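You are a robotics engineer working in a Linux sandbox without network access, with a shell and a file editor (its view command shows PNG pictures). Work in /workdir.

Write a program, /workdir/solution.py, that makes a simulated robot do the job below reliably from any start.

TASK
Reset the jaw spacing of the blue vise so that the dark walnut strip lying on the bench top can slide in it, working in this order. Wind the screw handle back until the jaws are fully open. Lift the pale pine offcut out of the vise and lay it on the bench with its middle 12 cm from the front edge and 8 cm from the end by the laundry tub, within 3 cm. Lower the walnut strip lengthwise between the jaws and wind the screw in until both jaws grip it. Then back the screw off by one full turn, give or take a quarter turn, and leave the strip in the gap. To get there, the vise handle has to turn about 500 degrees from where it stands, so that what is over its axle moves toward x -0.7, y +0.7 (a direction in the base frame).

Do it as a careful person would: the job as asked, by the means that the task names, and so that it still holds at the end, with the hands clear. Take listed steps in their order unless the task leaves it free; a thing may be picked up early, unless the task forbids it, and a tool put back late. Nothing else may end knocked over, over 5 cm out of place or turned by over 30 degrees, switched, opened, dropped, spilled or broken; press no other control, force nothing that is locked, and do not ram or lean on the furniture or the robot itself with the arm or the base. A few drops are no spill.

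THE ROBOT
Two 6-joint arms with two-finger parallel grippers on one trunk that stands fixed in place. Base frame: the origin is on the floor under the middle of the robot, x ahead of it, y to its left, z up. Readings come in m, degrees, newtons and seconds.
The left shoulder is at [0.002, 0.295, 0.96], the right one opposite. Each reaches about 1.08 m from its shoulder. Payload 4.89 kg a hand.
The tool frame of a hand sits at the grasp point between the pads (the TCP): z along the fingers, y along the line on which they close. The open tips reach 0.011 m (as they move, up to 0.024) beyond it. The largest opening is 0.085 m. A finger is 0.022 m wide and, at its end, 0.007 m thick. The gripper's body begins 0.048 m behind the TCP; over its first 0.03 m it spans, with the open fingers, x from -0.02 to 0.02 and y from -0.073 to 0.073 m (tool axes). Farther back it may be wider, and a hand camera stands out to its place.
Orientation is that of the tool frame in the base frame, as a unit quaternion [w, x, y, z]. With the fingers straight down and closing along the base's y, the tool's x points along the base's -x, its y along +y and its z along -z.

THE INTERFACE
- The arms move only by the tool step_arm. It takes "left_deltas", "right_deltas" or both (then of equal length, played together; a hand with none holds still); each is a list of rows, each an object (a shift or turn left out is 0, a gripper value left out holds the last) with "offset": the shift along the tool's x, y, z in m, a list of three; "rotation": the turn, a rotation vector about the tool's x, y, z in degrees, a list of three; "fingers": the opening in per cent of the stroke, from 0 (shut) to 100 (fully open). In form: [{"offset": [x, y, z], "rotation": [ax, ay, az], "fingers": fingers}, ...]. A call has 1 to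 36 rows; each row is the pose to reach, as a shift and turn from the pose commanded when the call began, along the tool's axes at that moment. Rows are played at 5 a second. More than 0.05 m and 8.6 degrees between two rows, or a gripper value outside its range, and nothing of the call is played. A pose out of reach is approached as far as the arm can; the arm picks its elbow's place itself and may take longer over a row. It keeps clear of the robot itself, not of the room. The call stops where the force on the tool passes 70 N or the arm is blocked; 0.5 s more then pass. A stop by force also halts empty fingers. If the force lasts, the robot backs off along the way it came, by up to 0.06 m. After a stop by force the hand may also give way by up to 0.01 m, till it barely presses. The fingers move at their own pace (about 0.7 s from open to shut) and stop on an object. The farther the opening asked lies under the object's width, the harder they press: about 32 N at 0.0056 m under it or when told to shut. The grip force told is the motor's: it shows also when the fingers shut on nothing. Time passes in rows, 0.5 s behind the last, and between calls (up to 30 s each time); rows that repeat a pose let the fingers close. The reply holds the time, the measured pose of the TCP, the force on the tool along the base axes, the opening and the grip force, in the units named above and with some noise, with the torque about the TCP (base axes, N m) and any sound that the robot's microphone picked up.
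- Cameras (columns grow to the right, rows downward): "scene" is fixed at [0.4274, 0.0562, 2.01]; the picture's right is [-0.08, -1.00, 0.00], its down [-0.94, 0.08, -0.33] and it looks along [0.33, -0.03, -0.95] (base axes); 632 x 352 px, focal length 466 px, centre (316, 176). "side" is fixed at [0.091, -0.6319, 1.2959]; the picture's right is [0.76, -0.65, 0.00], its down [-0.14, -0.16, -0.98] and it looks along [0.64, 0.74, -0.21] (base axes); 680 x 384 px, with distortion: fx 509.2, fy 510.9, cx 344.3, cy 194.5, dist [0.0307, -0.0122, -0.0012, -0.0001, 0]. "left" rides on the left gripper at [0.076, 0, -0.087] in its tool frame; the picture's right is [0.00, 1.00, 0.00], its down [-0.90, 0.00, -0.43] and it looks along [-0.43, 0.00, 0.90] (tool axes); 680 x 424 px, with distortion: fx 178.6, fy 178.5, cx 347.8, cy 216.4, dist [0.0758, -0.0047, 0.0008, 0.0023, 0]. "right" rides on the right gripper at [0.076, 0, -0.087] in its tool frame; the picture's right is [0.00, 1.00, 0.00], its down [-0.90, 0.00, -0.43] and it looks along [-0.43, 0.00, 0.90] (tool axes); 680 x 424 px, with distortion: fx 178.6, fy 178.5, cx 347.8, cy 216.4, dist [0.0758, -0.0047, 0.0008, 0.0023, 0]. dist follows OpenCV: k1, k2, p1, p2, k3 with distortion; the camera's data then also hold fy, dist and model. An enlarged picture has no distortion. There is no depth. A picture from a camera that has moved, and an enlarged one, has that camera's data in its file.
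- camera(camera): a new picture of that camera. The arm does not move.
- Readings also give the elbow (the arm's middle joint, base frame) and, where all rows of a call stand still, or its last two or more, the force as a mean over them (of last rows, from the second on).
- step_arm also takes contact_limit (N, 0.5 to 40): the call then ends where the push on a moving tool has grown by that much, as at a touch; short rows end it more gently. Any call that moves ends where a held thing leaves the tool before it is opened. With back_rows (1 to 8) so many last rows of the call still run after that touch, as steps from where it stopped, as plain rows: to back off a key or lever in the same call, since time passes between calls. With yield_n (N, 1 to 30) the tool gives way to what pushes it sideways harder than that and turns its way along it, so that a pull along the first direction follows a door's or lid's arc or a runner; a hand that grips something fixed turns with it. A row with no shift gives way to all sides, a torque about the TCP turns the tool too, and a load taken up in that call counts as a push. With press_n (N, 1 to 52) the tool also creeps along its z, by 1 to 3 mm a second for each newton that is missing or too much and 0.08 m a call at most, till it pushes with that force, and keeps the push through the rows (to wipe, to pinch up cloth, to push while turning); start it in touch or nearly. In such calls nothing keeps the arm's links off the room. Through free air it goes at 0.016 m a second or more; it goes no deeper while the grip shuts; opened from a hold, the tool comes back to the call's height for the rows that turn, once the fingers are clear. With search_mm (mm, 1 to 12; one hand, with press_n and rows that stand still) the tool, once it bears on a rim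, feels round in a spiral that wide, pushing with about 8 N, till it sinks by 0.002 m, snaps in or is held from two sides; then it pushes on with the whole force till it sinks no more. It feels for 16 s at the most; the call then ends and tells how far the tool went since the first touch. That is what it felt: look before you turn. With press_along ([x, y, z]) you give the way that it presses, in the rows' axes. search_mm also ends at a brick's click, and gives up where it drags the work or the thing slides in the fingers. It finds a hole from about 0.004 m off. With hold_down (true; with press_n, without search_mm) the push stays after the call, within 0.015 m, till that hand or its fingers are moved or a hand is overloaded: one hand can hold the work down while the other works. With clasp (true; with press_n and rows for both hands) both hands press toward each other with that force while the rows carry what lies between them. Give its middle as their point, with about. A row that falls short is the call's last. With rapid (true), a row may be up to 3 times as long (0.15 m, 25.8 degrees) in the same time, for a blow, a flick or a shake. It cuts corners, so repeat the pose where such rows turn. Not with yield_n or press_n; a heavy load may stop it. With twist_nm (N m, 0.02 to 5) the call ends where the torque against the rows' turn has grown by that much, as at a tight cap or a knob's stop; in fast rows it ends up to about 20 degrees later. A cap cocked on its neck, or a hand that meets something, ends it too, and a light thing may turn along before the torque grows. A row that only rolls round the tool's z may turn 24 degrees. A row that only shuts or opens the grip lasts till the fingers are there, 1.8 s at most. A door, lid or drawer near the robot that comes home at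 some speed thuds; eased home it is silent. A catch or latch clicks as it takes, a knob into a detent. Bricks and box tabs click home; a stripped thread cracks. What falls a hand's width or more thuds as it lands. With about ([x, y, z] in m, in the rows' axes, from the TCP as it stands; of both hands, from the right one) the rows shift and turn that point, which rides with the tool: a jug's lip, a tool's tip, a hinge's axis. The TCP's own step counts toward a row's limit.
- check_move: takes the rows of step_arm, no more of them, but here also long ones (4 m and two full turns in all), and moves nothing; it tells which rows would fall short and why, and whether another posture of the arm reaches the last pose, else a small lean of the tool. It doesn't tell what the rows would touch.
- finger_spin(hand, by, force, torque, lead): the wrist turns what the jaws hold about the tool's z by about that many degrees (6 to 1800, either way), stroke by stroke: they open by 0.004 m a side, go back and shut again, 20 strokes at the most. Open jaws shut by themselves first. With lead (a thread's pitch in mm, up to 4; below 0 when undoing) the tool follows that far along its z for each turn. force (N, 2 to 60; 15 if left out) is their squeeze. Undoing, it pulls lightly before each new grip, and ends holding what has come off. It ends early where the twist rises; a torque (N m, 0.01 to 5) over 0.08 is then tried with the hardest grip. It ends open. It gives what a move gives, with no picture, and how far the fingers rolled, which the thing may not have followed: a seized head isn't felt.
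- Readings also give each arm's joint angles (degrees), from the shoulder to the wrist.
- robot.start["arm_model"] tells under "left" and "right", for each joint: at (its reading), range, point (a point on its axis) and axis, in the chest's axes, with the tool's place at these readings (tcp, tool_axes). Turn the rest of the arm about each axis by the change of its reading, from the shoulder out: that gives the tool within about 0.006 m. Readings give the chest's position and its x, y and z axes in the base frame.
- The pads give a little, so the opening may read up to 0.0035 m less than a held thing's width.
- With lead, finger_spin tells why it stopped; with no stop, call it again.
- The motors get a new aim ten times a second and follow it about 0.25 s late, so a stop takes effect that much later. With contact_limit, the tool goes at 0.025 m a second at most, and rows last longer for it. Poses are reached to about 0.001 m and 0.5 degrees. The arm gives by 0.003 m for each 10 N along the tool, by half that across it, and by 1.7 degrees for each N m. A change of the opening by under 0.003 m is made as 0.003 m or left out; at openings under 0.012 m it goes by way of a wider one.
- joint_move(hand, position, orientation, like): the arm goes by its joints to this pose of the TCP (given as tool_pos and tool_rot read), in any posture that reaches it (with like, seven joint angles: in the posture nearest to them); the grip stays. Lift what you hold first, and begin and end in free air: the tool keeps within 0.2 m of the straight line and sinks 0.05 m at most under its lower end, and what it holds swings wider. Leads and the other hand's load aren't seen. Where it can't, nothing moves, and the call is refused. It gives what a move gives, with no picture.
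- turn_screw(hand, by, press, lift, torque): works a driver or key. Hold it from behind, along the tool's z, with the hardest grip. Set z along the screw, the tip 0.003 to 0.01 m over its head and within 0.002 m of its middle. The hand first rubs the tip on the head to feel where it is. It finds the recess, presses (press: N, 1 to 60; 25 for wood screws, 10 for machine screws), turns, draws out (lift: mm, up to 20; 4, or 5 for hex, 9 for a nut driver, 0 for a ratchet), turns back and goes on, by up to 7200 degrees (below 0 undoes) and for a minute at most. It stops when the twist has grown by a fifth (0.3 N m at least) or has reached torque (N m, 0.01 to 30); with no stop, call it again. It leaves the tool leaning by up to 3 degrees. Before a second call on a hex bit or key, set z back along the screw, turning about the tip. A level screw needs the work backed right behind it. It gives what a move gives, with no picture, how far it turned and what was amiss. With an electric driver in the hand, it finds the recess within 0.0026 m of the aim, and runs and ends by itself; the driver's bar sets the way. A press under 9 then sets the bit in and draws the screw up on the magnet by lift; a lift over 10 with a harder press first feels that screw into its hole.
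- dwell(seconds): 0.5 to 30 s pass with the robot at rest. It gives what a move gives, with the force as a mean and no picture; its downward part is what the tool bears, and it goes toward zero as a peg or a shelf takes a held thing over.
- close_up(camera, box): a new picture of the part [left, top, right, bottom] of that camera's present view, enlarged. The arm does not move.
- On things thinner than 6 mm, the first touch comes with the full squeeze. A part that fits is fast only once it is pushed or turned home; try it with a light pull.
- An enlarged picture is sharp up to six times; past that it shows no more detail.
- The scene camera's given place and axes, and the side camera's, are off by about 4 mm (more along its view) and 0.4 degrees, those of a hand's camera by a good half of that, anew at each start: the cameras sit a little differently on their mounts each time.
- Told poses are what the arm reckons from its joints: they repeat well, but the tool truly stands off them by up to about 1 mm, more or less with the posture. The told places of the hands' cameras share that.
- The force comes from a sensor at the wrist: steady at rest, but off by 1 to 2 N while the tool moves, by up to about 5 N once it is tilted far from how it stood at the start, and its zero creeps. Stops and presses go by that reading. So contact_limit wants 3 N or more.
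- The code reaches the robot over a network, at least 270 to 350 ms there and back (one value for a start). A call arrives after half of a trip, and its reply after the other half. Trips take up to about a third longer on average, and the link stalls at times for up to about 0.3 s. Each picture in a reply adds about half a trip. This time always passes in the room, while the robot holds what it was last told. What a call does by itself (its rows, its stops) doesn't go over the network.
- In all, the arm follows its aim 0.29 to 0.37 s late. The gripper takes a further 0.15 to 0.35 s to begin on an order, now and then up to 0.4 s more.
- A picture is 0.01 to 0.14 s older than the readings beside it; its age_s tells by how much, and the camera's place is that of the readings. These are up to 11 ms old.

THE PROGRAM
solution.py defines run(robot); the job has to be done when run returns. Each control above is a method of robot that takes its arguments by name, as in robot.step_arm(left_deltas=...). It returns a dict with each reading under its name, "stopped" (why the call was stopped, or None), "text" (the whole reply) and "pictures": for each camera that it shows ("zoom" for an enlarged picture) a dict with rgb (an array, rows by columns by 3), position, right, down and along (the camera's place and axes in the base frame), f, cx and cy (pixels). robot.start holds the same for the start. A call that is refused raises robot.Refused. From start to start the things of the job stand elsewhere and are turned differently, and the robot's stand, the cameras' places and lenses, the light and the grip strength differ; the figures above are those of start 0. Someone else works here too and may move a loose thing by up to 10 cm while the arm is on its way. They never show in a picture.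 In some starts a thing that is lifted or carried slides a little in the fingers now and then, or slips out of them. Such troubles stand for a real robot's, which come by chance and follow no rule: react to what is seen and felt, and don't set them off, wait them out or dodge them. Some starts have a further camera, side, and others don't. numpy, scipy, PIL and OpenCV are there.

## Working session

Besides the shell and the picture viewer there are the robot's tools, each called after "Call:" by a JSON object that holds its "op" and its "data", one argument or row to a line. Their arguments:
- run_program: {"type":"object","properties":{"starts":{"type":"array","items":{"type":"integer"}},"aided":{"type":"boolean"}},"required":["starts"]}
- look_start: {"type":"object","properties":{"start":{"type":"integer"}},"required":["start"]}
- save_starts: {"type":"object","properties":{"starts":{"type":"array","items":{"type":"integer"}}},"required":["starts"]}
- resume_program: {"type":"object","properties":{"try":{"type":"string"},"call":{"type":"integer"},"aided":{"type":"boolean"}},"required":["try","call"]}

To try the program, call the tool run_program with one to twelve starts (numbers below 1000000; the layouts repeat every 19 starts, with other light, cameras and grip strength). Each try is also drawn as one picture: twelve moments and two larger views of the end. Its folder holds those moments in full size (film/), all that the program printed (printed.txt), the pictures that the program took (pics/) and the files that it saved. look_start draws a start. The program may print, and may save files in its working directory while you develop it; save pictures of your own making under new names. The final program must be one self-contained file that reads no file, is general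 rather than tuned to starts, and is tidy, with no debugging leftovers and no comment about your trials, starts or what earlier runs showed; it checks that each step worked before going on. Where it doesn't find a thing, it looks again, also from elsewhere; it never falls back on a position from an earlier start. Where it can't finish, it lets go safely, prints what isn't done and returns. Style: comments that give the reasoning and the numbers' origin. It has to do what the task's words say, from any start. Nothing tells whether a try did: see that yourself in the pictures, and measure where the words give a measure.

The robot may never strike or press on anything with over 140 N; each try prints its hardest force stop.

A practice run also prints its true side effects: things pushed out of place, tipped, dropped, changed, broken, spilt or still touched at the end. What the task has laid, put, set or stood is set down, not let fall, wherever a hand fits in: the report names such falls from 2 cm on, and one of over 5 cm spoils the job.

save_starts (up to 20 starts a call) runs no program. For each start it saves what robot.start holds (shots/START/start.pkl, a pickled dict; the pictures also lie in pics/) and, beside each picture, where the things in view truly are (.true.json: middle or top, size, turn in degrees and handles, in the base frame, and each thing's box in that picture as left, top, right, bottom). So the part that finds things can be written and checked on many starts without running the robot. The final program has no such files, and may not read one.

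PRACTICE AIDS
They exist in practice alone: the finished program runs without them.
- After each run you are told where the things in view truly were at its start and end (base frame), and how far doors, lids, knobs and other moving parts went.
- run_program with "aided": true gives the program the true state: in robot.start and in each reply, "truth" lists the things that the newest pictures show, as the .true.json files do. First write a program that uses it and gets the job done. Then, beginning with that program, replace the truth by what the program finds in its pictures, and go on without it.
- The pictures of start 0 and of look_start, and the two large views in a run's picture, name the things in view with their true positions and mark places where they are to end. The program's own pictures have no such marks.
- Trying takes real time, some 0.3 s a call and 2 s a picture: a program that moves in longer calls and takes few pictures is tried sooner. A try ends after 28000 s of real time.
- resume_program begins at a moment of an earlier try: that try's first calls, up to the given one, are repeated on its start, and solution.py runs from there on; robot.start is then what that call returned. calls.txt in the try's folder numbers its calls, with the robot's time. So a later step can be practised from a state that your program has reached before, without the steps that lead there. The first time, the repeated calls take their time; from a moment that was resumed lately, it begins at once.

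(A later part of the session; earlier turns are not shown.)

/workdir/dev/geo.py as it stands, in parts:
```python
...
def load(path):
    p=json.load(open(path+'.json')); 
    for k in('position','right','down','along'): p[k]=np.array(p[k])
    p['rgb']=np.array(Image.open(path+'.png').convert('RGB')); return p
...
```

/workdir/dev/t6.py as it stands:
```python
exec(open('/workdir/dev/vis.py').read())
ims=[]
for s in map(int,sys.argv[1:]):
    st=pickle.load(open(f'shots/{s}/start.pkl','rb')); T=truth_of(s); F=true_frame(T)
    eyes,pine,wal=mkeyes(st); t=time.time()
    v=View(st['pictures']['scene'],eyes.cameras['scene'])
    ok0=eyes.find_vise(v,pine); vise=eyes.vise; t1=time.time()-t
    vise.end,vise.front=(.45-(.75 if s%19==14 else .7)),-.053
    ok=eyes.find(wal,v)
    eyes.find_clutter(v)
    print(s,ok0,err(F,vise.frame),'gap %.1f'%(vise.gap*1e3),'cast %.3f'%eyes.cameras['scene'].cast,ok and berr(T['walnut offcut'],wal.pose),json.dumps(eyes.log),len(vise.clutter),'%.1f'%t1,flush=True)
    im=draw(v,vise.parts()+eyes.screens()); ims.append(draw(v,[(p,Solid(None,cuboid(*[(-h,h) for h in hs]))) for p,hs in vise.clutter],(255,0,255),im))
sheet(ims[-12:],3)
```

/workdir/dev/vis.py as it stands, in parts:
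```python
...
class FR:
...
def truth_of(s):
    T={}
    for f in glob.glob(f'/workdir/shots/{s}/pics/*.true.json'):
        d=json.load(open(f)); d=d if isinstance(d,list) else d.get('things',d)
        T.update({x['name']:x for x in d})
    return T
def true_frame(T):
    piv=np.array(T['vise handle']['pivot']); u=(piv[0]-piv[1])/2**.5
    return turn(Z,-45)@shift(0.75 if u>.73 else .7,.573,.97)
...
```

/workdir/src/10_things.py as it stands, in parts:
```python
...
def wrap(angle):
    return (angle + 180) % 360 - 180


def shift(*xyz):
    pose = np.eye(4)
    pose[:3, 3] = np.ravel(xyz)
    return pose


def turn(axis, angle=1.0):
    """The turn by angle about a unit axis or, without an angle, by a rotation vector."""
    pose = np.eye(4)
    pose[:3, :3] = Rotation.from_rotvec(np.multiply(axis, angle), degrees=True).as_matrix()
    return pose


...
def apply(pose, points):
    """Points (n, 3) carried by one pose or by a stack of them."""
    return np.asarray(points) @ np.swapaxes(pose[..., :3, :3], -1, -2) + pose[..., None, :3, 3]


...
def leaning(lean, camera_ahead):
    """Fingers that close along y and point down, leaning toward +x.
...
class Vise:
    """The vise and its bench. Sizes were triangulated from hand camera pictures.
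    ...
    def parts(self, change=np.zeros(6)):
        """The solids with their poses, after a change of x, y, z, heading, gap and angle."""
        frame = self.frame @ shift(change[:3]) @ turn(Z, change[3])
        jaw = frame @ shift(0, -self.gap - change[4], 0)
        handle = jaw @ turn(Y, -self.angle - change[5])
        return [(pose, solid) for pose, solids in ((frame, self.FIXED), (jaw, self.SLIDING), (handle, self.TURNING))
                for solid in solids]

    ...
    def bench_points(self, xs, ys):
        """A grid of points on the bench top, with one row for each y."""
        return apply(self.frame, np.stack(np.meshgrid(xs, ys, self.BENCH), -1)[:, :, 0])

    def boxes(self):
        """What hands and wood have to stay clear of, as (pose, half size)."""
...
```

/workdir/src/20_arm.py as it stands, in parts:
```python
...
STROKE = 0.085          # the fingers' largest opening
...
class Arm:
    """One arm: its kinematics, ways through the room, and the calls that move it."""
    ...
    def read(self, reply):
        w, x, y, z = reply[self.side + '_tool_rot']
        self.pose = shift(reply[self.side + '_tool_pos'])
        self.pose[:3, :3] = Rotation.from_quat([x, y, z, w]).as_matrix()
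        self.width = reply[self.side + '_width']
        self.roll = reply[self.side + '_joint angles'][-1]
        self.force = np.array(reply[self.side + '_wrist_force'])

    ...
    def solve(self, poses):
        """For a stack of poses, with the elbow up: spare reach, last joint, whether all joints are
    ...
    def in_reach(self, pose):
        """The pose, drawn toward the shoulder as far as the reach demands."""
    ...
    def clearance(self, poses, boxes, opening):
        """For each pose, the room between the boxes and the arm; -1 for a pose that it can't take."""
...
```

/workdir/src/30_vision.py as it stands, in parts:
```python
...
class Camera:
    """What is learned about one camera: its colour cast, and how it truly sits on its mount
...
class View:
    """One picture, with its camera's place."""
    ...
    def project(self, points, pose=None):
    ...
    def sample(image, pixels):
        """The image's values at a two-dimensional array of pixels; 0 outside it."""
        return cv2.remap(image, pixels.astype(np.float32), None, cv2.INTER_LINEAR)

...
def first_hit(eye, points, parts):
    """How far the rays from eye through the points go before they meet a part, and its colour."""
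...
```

```bash
cd /workdir; python dev/t6.py $(seq 0 56) | cut -c1-200
```

```text
0 True [  6.6  -1.8  -6.0] [  0.0  -0.0  -0.1] gap 41.0 cast 0.011 [  2.7   6.7  -6.0] [  0.0  -0.0  -0.2] [[0.71, 0.72, 0.73, 0.73, 0.73], [0, -0.051, 0.9]] 3 2.1
1 True [  2.2  -4.6  -4.1] [  0.0  -0.0  -0.3] gap 40.8 cast 0.018 [ -1.0  -3.8  -4.1] [ -0.0  -0.0  -0.9] [[0.7, 0.7, 0.71, 0.71, 0.67], [0, -0.051, 0.95]] 4 3.1
2 True [ 13.5  10.7 -11.3] [  0.0  -0.0   0.1] gap 41.8 cast 0.009 [ 14.9  14.1 -11.3] [  0.0  -0.0   0.1] [[0.68, 0.69, 0.68, 0.7, 0.7], [0, -0.051, 0.92]] 3 2.3
3 True [  1.4  -7.1   2.7] [  0.0  -0.0  -0.2] gap 40.1 cast -0.020 [  1.1  -4.9   2.7] [  0.0   0.0   0.0] [[0.42, 0.45, 0.65, 0.65, 0.65], [0, -0.051, 0.9]] 3 1.8
4 True [ -4.5  -6.7   8.4] [  0.0  -0.0  -0.5] gap 39.8 cast 0.011 [  7.6  -4.9   8.4] [  0.0  -0.0  -0.5] [[0.74, 0.74, 0.74, 0.74, 0.74], [0, -0.051, 0.88]] 3 3.0
5 True [ -1.5   3.4   0.8] [  0.0  -0.0  -0.4] gap 39.9 cast -0.001 [  2.1  -1.6   0.8] [ -0.0   0.0  -0.6] [[0.67, 0.7, 0.69, 0.68, 0.68], [0, -0.051, 0.82]] 3 2.8
6 True [  3.2  -6.1  -1.1] [  0.0  -0.0  -0.2] gap 41.0 cast -0.014 [  1.8  -7.7  -1.1] [  0.0   0.0  -0.2] [[0.69, 0.71, 0.72, 0.73, 0.73], [0, -0.051, 0.92]] 4 2.5
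7 True [  1.9  -6.2   1.1] [  0.0  -0.0  -0.4] gap 39.9 cast -0.003 [  4.6  -4.9   1.1] [  0.0   0.0  -0.4] [[0.8, 0.81, 0.81, 0.8, 0.79], [0, -0.051, 0.94]] 3 2.9
8 True [-16.1  -5.2  21.1] [  0.0  -0.0  -0.4] gap 38.7 cast 0.016 [-11.4  -9.8  21.1] [  0.0   0.0  -0.0] [[0.69, 0.69, 0.66, 0.67, 0.66], [0, -0.051, 0.87]] 3 2.1
9 True [  5.1   4.4  -2.6] [  0.0  -0.0   0.2] gap 40.8 cast 0.015 [  1.0   7.4  -2.6] [  0.0  -0.0   0.9] [[0.67, 0.67, 0.68, 0.68, 0.68], [0, -0.051, 0.92]] 3 3.1
10 True [ 17.9   6.8   6.9] [  0.0  -0.0   0.1] gap 41.2 cast -0.021 [ 17.1 -11.8   6.9] [ -0.0  -0.0  -0.1] [[0.74, 0.76, 0.78, 0.79, 0.8], [0, -0.051, 0.95]] 3 1.9
11 True [ -2.1   2.1 -21.0] [  0.0  -0.0  -0.2] gap 40.9 cast 0.000 [ -2.7   8.8 -21.0] [  0.0  -0.0  -0.4] [[0.75, 0.75, 0.75, 0.76, 0.74], [0, -0.051, 0.94]] 4 2.9
12 True [ 10.5   9.0 -12.8] [  0.0  -0.0   0.1] gap 42.0 cast -0.035 [ 17.2   2.4 -12.8] [  0.0  -0.0  -0.4] [[0.66, 0.67, 0.67, 0.68, 0.69], [0, -0.051, 0.91]] 4 1.8
13 True [ -9.6   1.8   3.3] [  0.0  -0.0  -0.3] gap 40.1 cast -0.005 [ -8.1   0.0   3.3] [  0.0   0.0  -0.7] [[0.75, 0.76, 0.76, 0.74, 0.74], [0, -0.051, 0.91]] 3 2.9
14 True [  8.2   1.0  -3.2] [  0.0  -0.0  -0.6] gap 41.3 cast 0.028 [ 11.8   2.6  -3.2] [  0.0  -0.0  -0.9] [[0.58, 0.6, 0.61, 0.63, 0.63], [0, -0.051, 0.93]] 4 2.4
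15 True [  0.0  -2.9  12.1] [  0.0  -0.0  -0.2] gap 39.8 cast 0.016 [  3.6  -2.4  12.1] [  0.0   0.0  -0.3] [[0.65, 0.64, 0.63, 0.62, 0.59], [0, -0.051, 0.88]] 3 2.8
16 True [  2.1   6.6 -22.9] [  0.0  -0.0   0.3] gap 40.4 cast 0.008 [  1.8  11.2 -22.9] [ -0.0  -0.0   0.2] [[0.67, 0.66, 0.69, 0.67, 0.7], [0, -0.051, 0.92]] 3 2.2
17 True [  1.0  12.5 -18.6] [  0.0  -0.0  -0.1] gap 43.6 cast 0.007 [  9.4  11.3 -18.6] [  0.0  -0.0  -0.7] [[0.62, 0.62, 0.61, 0.63, 0.63], [0, -0.051, 0.92]] 3 2.1
18 True [ -5.2 -10.6  -5.7] [  0.0  -0.0  -0.0] gap 40.8 cast 0.003 [ -3.9 -11.7  -5.7] [  0.0   0.0  -0.5] [[0.61, 0.64, 0.65, 0.64, 0.65], [0, -0.051, 0.91]] 3 2.4
19 True [ -4.6   1.3 -10.6] [  0.0  -0.0   0.5] gap 40.9 cast 0.035 [ -5.5  -4.6 -10.6] [  0.0   0.0   0.2] [[0.81, 0.82, 0.79, 0.77, 0.77], [0, -0.051, 0.89]] 3 2.5
20 True [  0.3   1.9  -8.4] [  0.0  -0.0   0.3] gap 41.0 cast 0.032 [  4.0   3.0  -8.4] [ -0.0  -0.0  -1.4] [[0.81, 0.81, 0.8, 0.81, 0.81], [0, -0.051, 0.89]] 4 2.7
21 True [ 14.6   0.9  -9.3] [  0.0  -0.0  -0.2] gap 41.4 cast 0.013 [ 15.8   4.2  -9.3] [  0.0  -0.0   0.1] [[0.67, 0.71, 0.73, 0.74, 0.74], [0, -0.051, 0.93]] 3 2.7
22 True [ -5.6  -8.9  16.9] [  0.0  -0.0  -0.1] gap 40.8 cast 0.004 [ -7.2 -15.0  16.9] [  0.0   0.0   0.3] [[0.6, 0.62, 0.61, 0.6, 0.6], [0, -0.051, 0.87]] 3 1.5
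23 True [  3.1   0.2 -10.5] [  0.0  -0.0   0.4] gap 41.8 cast -0.003 [ -2.1   3.5 -10.5] [  0.0   0.0  -0.2] [[0.66, 0.66, 0.67, 0.66, 0.68], [0, -0.051, 0.86]] 3 2.1
24 True [ -8.1  -1.7  -8.9] [  0.0  -0.0   0.3] gap 40.4 cast 0.017 [ -0.7  -8.5  -8.9] [  0.0   0.0  -0.2] [[0.69, 0.7, 0.7, 0.71, 0.7], [0, -0.051, 0.93]] 3 2.9
25 True [  1.1  -2.0  -2.9] [  0.0  -0.0  -0.2] gap 41.1 cast -0.026 [  1.4  -2.6  -2.9] [  0.0   0.0  -0.3] [[0.53, 0.72, 0.74, 0.77, 0.78], [0, -0.051, 0.88]] 4 2.7
26 True [ 14.4  12.4 -16.7] [  0.0  -0.0  -0.2] gap 41.2 cast 0.003 [ 14.9  18.4 -16.7] [  0.0  -0.0   0.0] [[0.7, 0.71, 0.72, 0.75, 0.72], [0, -0.051, 0.85]] 3 1.8
27 True [-13.1  -5.3  16.3] [  0.0  -0.0  -0.0] gap 37.3 cast -0.003 [ -9.2  -1.3  16.3] [ -0.0   0.0   0.1] [[0.7, 0.69, 0.69, 0.69, 0.69], [0, -0.051, 0.89]] 3 2.3
28 True [ -4.6   0.7 -17.3] [  0.0  -0.0   0.0] gap 41.3 cast -0.003 [ -4.5   1.1 -17.3] [  0.0   0.0   0.3] [[0.69, 0.7, 0.71, 0.71, 0.72], [0, -0.051, 0.92]] 3 3.0
29 True [ -3.7   0.9   0.4] [  0.0  -0.0  -0.1] gap 40.5 cast 0.009 [  1.9   5.0   0.4] [ -0.0  -0.0  -0.3] [[0.77, 0.78, 0.79, 0.78, 0.79], [0, -0.051, 0.91]] 4 2.9
30 True [  7.4   4.7  -2.2] [  0.0  -0.0   0.2] gap 41.3 cast -0.006 [  7.2   7.0  -2.2] [  0.0  -0.0   0.6] [[0.62, 0.63, 0.64, 0.65, 0.64], [0, -0.051, 0.89]] 3 2.0
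31 True [ -8.0   3.8   4.7] [  0.0  -0.0  -0.3] gap 40.0 cast -0.016 [ -1.2   5.7   4.7] [  0.0   0.0  -0.4] [[0.84, 0.84, 0.85, 0.84, 0.85], [0, -0.051, 0.94]] 4 2.3
32 True [ -5.1  -2.5  12.5] [  0.0  -0.0  -0.1] gap 39.8 cast -0.016 [ -1.9  -4.8  12.5] [  0.0   0.0  -0.1] [[0.84, 0.83, 0.84, 0.84, 0.84], [0, -0.051, 0.93]] 3 2.7
33 True [  8.3  -3.1  -7.2] [  0.0  -0.0   0.3] gap 41.7 cast 0.017 [  6.4  -4.8  -7.2] [  0.0  -0.0   0.1] [[0.68, 0.68, 0.68, 0.7, 0.7], [0, -0.051, 0.94]] 3 2.5
34 True [  0.6  -3.4  -0.7] [  0.0  -0.0  -0.3] gap 40.1 cast 0.004 [  3.3  -1.4  -0.7] [  0.0  -0.0  -0.1] [[0.64, 0.66, 0.66, 0.64, 0.59], [0, -0.051, 0.92]] 3 2.5
35 True [  1.6  -1.0  -2.3] [  0.0  -0.0  -0.3] gap 41.0 cast -0.006 [  3.2   0.8  -2.3] [  0.0   0.0   0.2] [[0.52, 0.63, 0.7, 0.71, 0.71], [0, -0.051, 0.87]] 3 1.7
36 True [  7.1  -9.5  -5.3] [  0.0  -0.0   0.3] gap 40.8 cast 0.018 [ -1.2 -11.5  -5.3] [  0.0  -0.0   0.0] [[0.65, 0.67, 0.69, 0.67, 0.62], [0, -0.051, 0.96]] 6 3.0
37 True [  5.4   4.2 -14.9] [  0.0  -0.0   0.3] gap 40.9 cast 0.030 [  4.6   6.6 -14.9] [  0.0  -0.0   0.2] [[0.73, 0.74, 0.74, 0.74, 0.7], [0, -0.051, 0.94]] 3 2.1
38 True [  4.0  -1.4  -4.9] [  0.0  -0.0  -0.3] gap 40.8 cast -0.008 [ -0.0   6.3  -4.9] [  0.0  -0.0  -0.4] [[0.86, 0.86, 0.86, 0.86, 0.87], [0, -0.051, 0.91]] 3 2.6
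39 True [ -4.2  -6.8 -10.9] [  0.0  -0.0   0.2] gap 41.1 cast 0.010 [ -6.4   3.0 -10.9] [  0.0  -0.0   0.1] [[0.75, 0.75, 0.75, 0.76, 0.7], [0, -0.051, 0.96]] 4 2.4
40 True [ -1.0  -5.6  -1.9] [  0.0  -0.0  -0.4] gap 38.1 cast 0.010 [  1.7  -1.9  -1.9] [  0.0   0.0  -0.3] [[0.68, 0.7, 0.7, 0.7, 0.69], [0, -0.051, 0.86]] 3 2.2
41 True [  2.7  -2.1  -6.1] [  0.0  -0.0  -0.0] gap 40.4 cast 0.009 [  3.4  -4.4  -6.1] [  0.0   0.0   0.3] [[0.72, 0.74, 0.75, 0.75, 0.74], [0, -0.051, 0.93]] 3 1.9
42 True [ -7.5   0.3   2.8] [  0.0  -0.0   0.1] gap 40.2 cast -0.024 [ -3.4  -6.6   2.8] [  0.0   0.0  -0.4] [[0.59, 0.83, 0.86, 0.87, 0.86], [0, -0.051, 0.87]] 3 2.7
43 True [  6.2   5.5   1.2] [  0.0  -0.0  -0.1] gap 41.2 cast 0.011 [  8.5  -7.8   1.2] [ -0.0  -0.0  -0.3] [[0.71, 0.72, 0.72, 0.73, 0.72], [0, -0.051, 0.88]] 3 2.7
44 True [ -4.3  -3.0  15.5] [  0.0  -0.0  -0.1] gap 39.3 cast 0.001 [ -4.2  -4.6  15.5] [  0.0   0.0   0.3] [[0.72, 0.73, 0.72, 0.71, 0.71], [0, -0.051, 0.9]] 4 2.7
45 True [ 10.4  -2.2  -4.6] [  0.0  -0.0  -0.3] gap 41.6 cast 0.010 [ 11.1  -0.7  -4.6] [  0.0  -0.0  -0.3] [[0.66, 0.67, 0.68, 0.69, 0.69], [0, -0.051, 0.92]] 3 2.9
46 True [ -0.5   0.4 -22.9] [  0.0  -0.0   0.1] gap 39.8 cast -0.019 [ -0.9   5.4 -22.9] [  0.0  -0.0  -0.1] [[0.62, 0.72, 0.76, 0.77, 0.77], [0, -0.051, 0.93]] 3 1.9
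47 True [ -6.4  -0.2   4.6] [  0.0  -0.0  -0.2] gap 40.3 cast -0.010 [ -4.9  -1.4   4.6] [  0.0   0.0   0.3] [[0.72, 0.74, 0.75, 0.75, 0.75], [0, -0.051, 0.91]] 3 3.0
48 True [ -8.1   1.0 -11.5] [  0.0  -0.0  -0.2] gap 40.7 cast -0.012 [  0.3   7.1 -11.5] [  0.0  -0.0  -0.3] [[0.64, 0.64, 0.64, 0.68, 0.67], [0, -0.051, 0.93]] 4 2.3
49 True [  5.3  -1.1  -1.6] [  0.0  -0.0  -0.2] gap 40.2 cast 0.011 [  6.9  -1.4  -1.6] [  0.0   0.0   0.3] [[0.68, 0.69, 0.68, 0.68, 0.68], [0, -0.051, 0.94]] 3 2.2
50 True [  3.2  -1.7  -3.5] [  0.0  -0.0  -0.4] gap 41.1 cast 0.013 [  4.0  -1.8  -3.5] [  0.0  -0.0  -0.2] [[0.66, 0.66, 0.67, 0.68, 0.69], [0, -0.051, 0.93]] 4 2.8
51 True [ 15.2  -0.6  -7.2] [  0.0  -0.0   0.1] gap 40.2 cast 0.014 [ 13.9   6.6  -7.2] [ -0.0   0.0  -0.1] [[0.74, 0.75, 0.74, 0.74, 0.61], [0, -0.051, 0.92]] 3 2.2
52 True [  0.9   2.3  -8.6] [  0.0  -0.0   0.0] gap 40.1 cast 0.026 [  2.6   2.8  -8.6] [  0.0   0.0  -0.2] [[0.66, 0.65, 0.67, 0.67, 0.65], [0, -0.051, 0.95]] 4 2.8
53 True [  4.1   8.3  -2.6] [  0.0  -0.0  -0.1] gap 41.3 cast -0.004 [ -3.3  12.2  -2.6] [  0.0   0.0  -0.4] [[0.66, 0.67, 0.67, 0.69, 0.68], [0, -0.051, 0.91]] 3 2.7
54 True [  4.1   9.2  -4.7] [  0.0  -0.0   0.3] gap 42.7 cast -0.022 [  3.7   9.8  -4.7] [  0.0   0.0   0.3] [[0.62, 0.63, 0.63, 0.62, 0.64], [0, -0.051, 0.88]] 3 2.3
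55 True [ 17.7  11.6 -19.7] [  0.0  -0.0   0.1] gap 41.9 cast 0.001 [ 22.9   3.2 -19.7] [  0.0  -0.0  -0.1] [[0.55, 0.66, 0.75, 0.76, 0.76], [0, -0.051, 0.94]] 4 1.8
56 True [  5.7   2.1  -8.8] [  0.0  -0.0   0.3] gap 41.5 cast 0.006 [  4.6   5.3  -8.8] [ -0.0   0.0  -0.1] [[0.67, 0.67, 0.68, 0.69, 0.68], [0, -0.051, 0.92]] 3 2.7
```

```bash
cd /workdir; cat > dev/t11.py <<'E'
exec(open('/workdir/dev/vis.py').read())
S=[pickle.load(open(f'shots/{s}/start.pkl','rb')) for s in range(19)]
TT=[truth_of(s) for s in range(19)]
for s,T in enumerate(TT):
    F=true_frame(T); x=T['walnut offcut']; print(s,np.linalg.solve(F,shift(x['centre']))[:2,3].round(3),round(wrap(x['yaw']+45)%180),S[s]['chest position'])
cands={}
for x in(-.14,-.19):
  for y in (.02,.08):
    for z in (.2,.25):
      for name,h in (('a20',leaning(20,True)),('a30',leaning(30,True)),('r40a25',turn(Z,40)@leaning(25,True)),('r70b20',turn(Z,70)@leaning(20,False)),('r70a30',turn(Z,70)@leaning(30,True))):
        cands[x,y,z,name]=shift(x,y,z)@h
for k,c in cands.items():
    R=[]
    for st,T in zip(S,TT):
        F=true_frame(T); vise=Vise(F); vise.front,vise.end=-.053,.45-(np.linalg.solve(turn(Z,-45),F)[0,3]); arm=Arm(FR(st),'left')
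        p=arm.in_reach(F@c); cl=arm.clearance([p],vise.boxes(),STROKE)[0]
        pic=dict(st['pictures']['left']); M=p@np.linalg.inv(arm.pose)
        for key in('right','down','along'): pic[key]=M[:3,:3]@pic[key]
        pic['position']=apply(M,[pic['position']])[0]; pic['rgb']=pic['rgb']
        if 'v0' not in globals(): v0=View(st['pictures']['left'],Camera(0,0),arm)
        v0.told=np.eye(4); v0.told[:3]=np.transpose([pic[key] for key in ('right','down','along','position')])
        pts=vise.bench_points(np.arange(-.27,.12,.02),np.arange(-.07,.36,.02))+[0,0,.03]
        vis=v0.sample(v0.free,v0.project(pts))*np.isinf(first_hit(v0.told[:3,3],pts.reshape(-1,3),vise.parts())[0]).reshape(pts.shape[:2])
        R.append((np.linalg.norm((p-F@c)[:3,3]),cl,vis.mean(),vis[:,:6].mean()))
    R=np.array(R); print(k,'pulled %.3f clear %.3f vis %.2f left %.2f'%(R[:,0].max(),R[:,1].min(),R[:,2].min(),R[:,3].min()))
E
python dev/t11.py
```

```text
0 [-0.089  0.314] 104 [0.0002, -0.0001, 0.9599]
1 [-0.082  0.307] 55 [-0.0, 0.0001, 0.9598]
2 [-0.047  0.227] 0 [-0.0001, 0.0002, 0.96]
3 [-0.094  0.312] 19 [0.0001, -0.0001, 0.9601]
4 [-0.051  0.311] 112 [0.0001, 0.0001, 0.9601]
5 [-0.117  0.306] 96 [0.0001, -0.0002, 0.9599]
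6 [-0.076  0.287] 31 [-0.0, 0.0, 0.9599]
7 [-0.056  0.238] 2 [-0.0001, 0.0001, 0.96]
8 [-0.134  0.31 ] 176 [0.0, 0.0, 0.9601]
9 [-0.058  0.288] 158 [-0.0, 0.0, 0.96]
10 [-0.075  0.331] 63 [-0.0001, -0.0001, 0.9599]
11 [-0.088  0.332] 2 [0.0002, 0.0001, 0.9601]
12 [-0.13   0.302] 45 [-0.0001, -0.0001, 0.9602]
13 [-0.056  0.265] 160 [0.0001, 0.0, 0.96]
14 [-0.092  0.257] 8 [0.0001, 0.0, 0.9599]
15 [-0.078  0.277] 136 [0.0, -0.0001, 0.9603]
16 [-0.073  0.227] 0 [0.0001, -0.0, 0.9601]
17 [-0.102  0.291] 36 [0.0001, -0.0002, 0.96]
18 [-0.065  0.227] 176 [0.0, 0.0003, 0.96]
(-0.14, 0.02, 0.2, 'a20') pulled 0.024 clear 0.125 vis 0.74 left 0.85
(-0.14, 0.02, 0.2, 'a30') pulled 0.000 clear 0.126 vis 0.69 left 0.70
(-0.14, 0.02, 0.2, 'r40a25') pulled 0.004 clear 0.112 vis 0.77 left 0.95
(-0.14, 0.02, 0.2, 'r70b20') pulled 0.059 clear 0.109 vis 0.71 left 0.97
(-0.14, 0.02, 0.2, 'r70a30') pulled 0.027 clear 0.105 vis 0.78 left 0.97
(-0.14, 0.02, 0.25, 'a20') pulled 0.056 clear 0.172 vis 0.77 left 0.89
(-0.14, 0.02, 0.25, 'a30') pulled 0.004 clear 0.169 vis 0.71 left 0.73
(-0.14, 0.02, 0.25, 'r40a25') pulled 0.034 clear 0.157 vis 0.79 left 0.97
(-0.14, 0.02, 0.25, 'r70b20') pulled 0.092 clear 0.168 vis 0.73 left 1.00
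(-0.14, 0.02, 0.25, 'r70a30') pulled 0.056 clear 0.154 vis 0.78 left 1.00
(-0.14, 0.08, 0.2, 'a20') pulled 0.045 clear 0.124 vis 0.73 left 0.78
(-0.14, 0.08, 0.2, 'a30') pulled 0.000 clear 0.125 vis 0.69 left 0.68
(-0.14, 0.08, 0.2, 'r40a25') pulled 0.020 clear 0.111 vis 0.76 left 0.95
(-0.14, 0.08, 0.2, 'r70b20') pulled 0.073 clear 0.117 vis 0.72 left 0.88
(-0.14, 0.08, 0.2, 'r70a30') pulled 0.038 clear 0.108 vis 0.78 left 0.97
(-0.14, 0.08, 0.25, 'a20') pulled 0.077 clear 0.181 vis 0.77 left 0.90
(-0.14, 0.08, 0.25, 'a30') pulled 0.026 clear 0.168 vis 0.71 left 0.73
(-0.14, 0.08, 0.25, 'r40a25') pulled 0.050 clear 0.157 vis 0.78 left 0.98
(-0.14, 0.08, 0.25, 'r70b20') pulled 0.105 clear 0.174 vis 0.74 left 0.95
(-0.14, 0.08, 0.25, 'r70a30') pulled 0.068 clear 0.159 vis 0.77 left 1.00
(-0.19, 0.02, 0.2, 'a20') pulled 0.000 clear 0.157 vis 0.77 left 0.93
(-0.19, 0.02, 0.2, 'a30') pulled 0.000 clear 0.158 vis 0.74 left 0.86
(-0.19, 0.02, 0.2, 'r40a25') pulled 0.000 clear 0.139 vis 0.78 left 1.00
(-0.19, 0.02, 0.2, 'r70b20') pulled 0.010 clear 0.132 vis 0.72 left 0.99
(-0.19, 0.02, 0.2, 'r70a30') pulled 0.000 clear 0.131 vis 0.76 left 1.00
(-0.19, 0.02, 0.25, 'a20') pulled 0.008 clear 0.194 vis 0.78 left 0.95
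(-0.19, 0.02, 0.25, 'a30') pulled 0.000 clear 0.195 vis 0.75 left 0.86
(-0.19, 0.02, 0.25, 'r40a25') pulled 0.000 clear 0.179 vis 0.79 left 1.00
(-0.19, 0.02, 0.25, 'r70b20') pulled 0.042 clear 0.173 vis 0.73 left 1.00
(-0.19, 0.02, 0.25, 'r70a30') pulled 0.007 clear 0.172 vis 0.78 left 1.00
(-0.19, 0.08, 0.2, 'a20') pulled 0.000 clear 0.157 vis 0.77 left 0.89
(-0.19, 0.08, 0.2, 'a30') pulled 0.000 clear 0.157 vis 0.73 left 0.78
(-0.19, 0.08, 0.2, 'r40a25') pulled 0.000 clear -1.000 vis 0.78 left 0.99
(-0.19, 0.08, 0.2, 'r70b20') pulled 0.025 clear 0.134 vis 0.70 left 0.89
(-0.19, 0.08, 0.2, 'r70a30') pulled 0.000 clear 0.134 vis 0.76 left 1.00
(-0.19, 0.08, 0.25, 'a20') pulled 0.031 clear 0.194 vis 0.78 left 0.94
(-0.19, 0.08, 0.25, 'a30') pulled 0.000 clear 0.195 vis 0.75 left 0.81
(-0.19, 0.08, 0.25, 'r40a25') pulled 0.002 clear -1.000 vis 0.79 left 1.00
(-0.19, 0.08, 0.25, 'r70b20') pulled 0.057 clear 0.178 vis 0.74 left 0.90
(-0.19, 0.08, 0.25, 'r70a30') pulled 0.019 clear 0.174 vis 0.77 left 1.00
```

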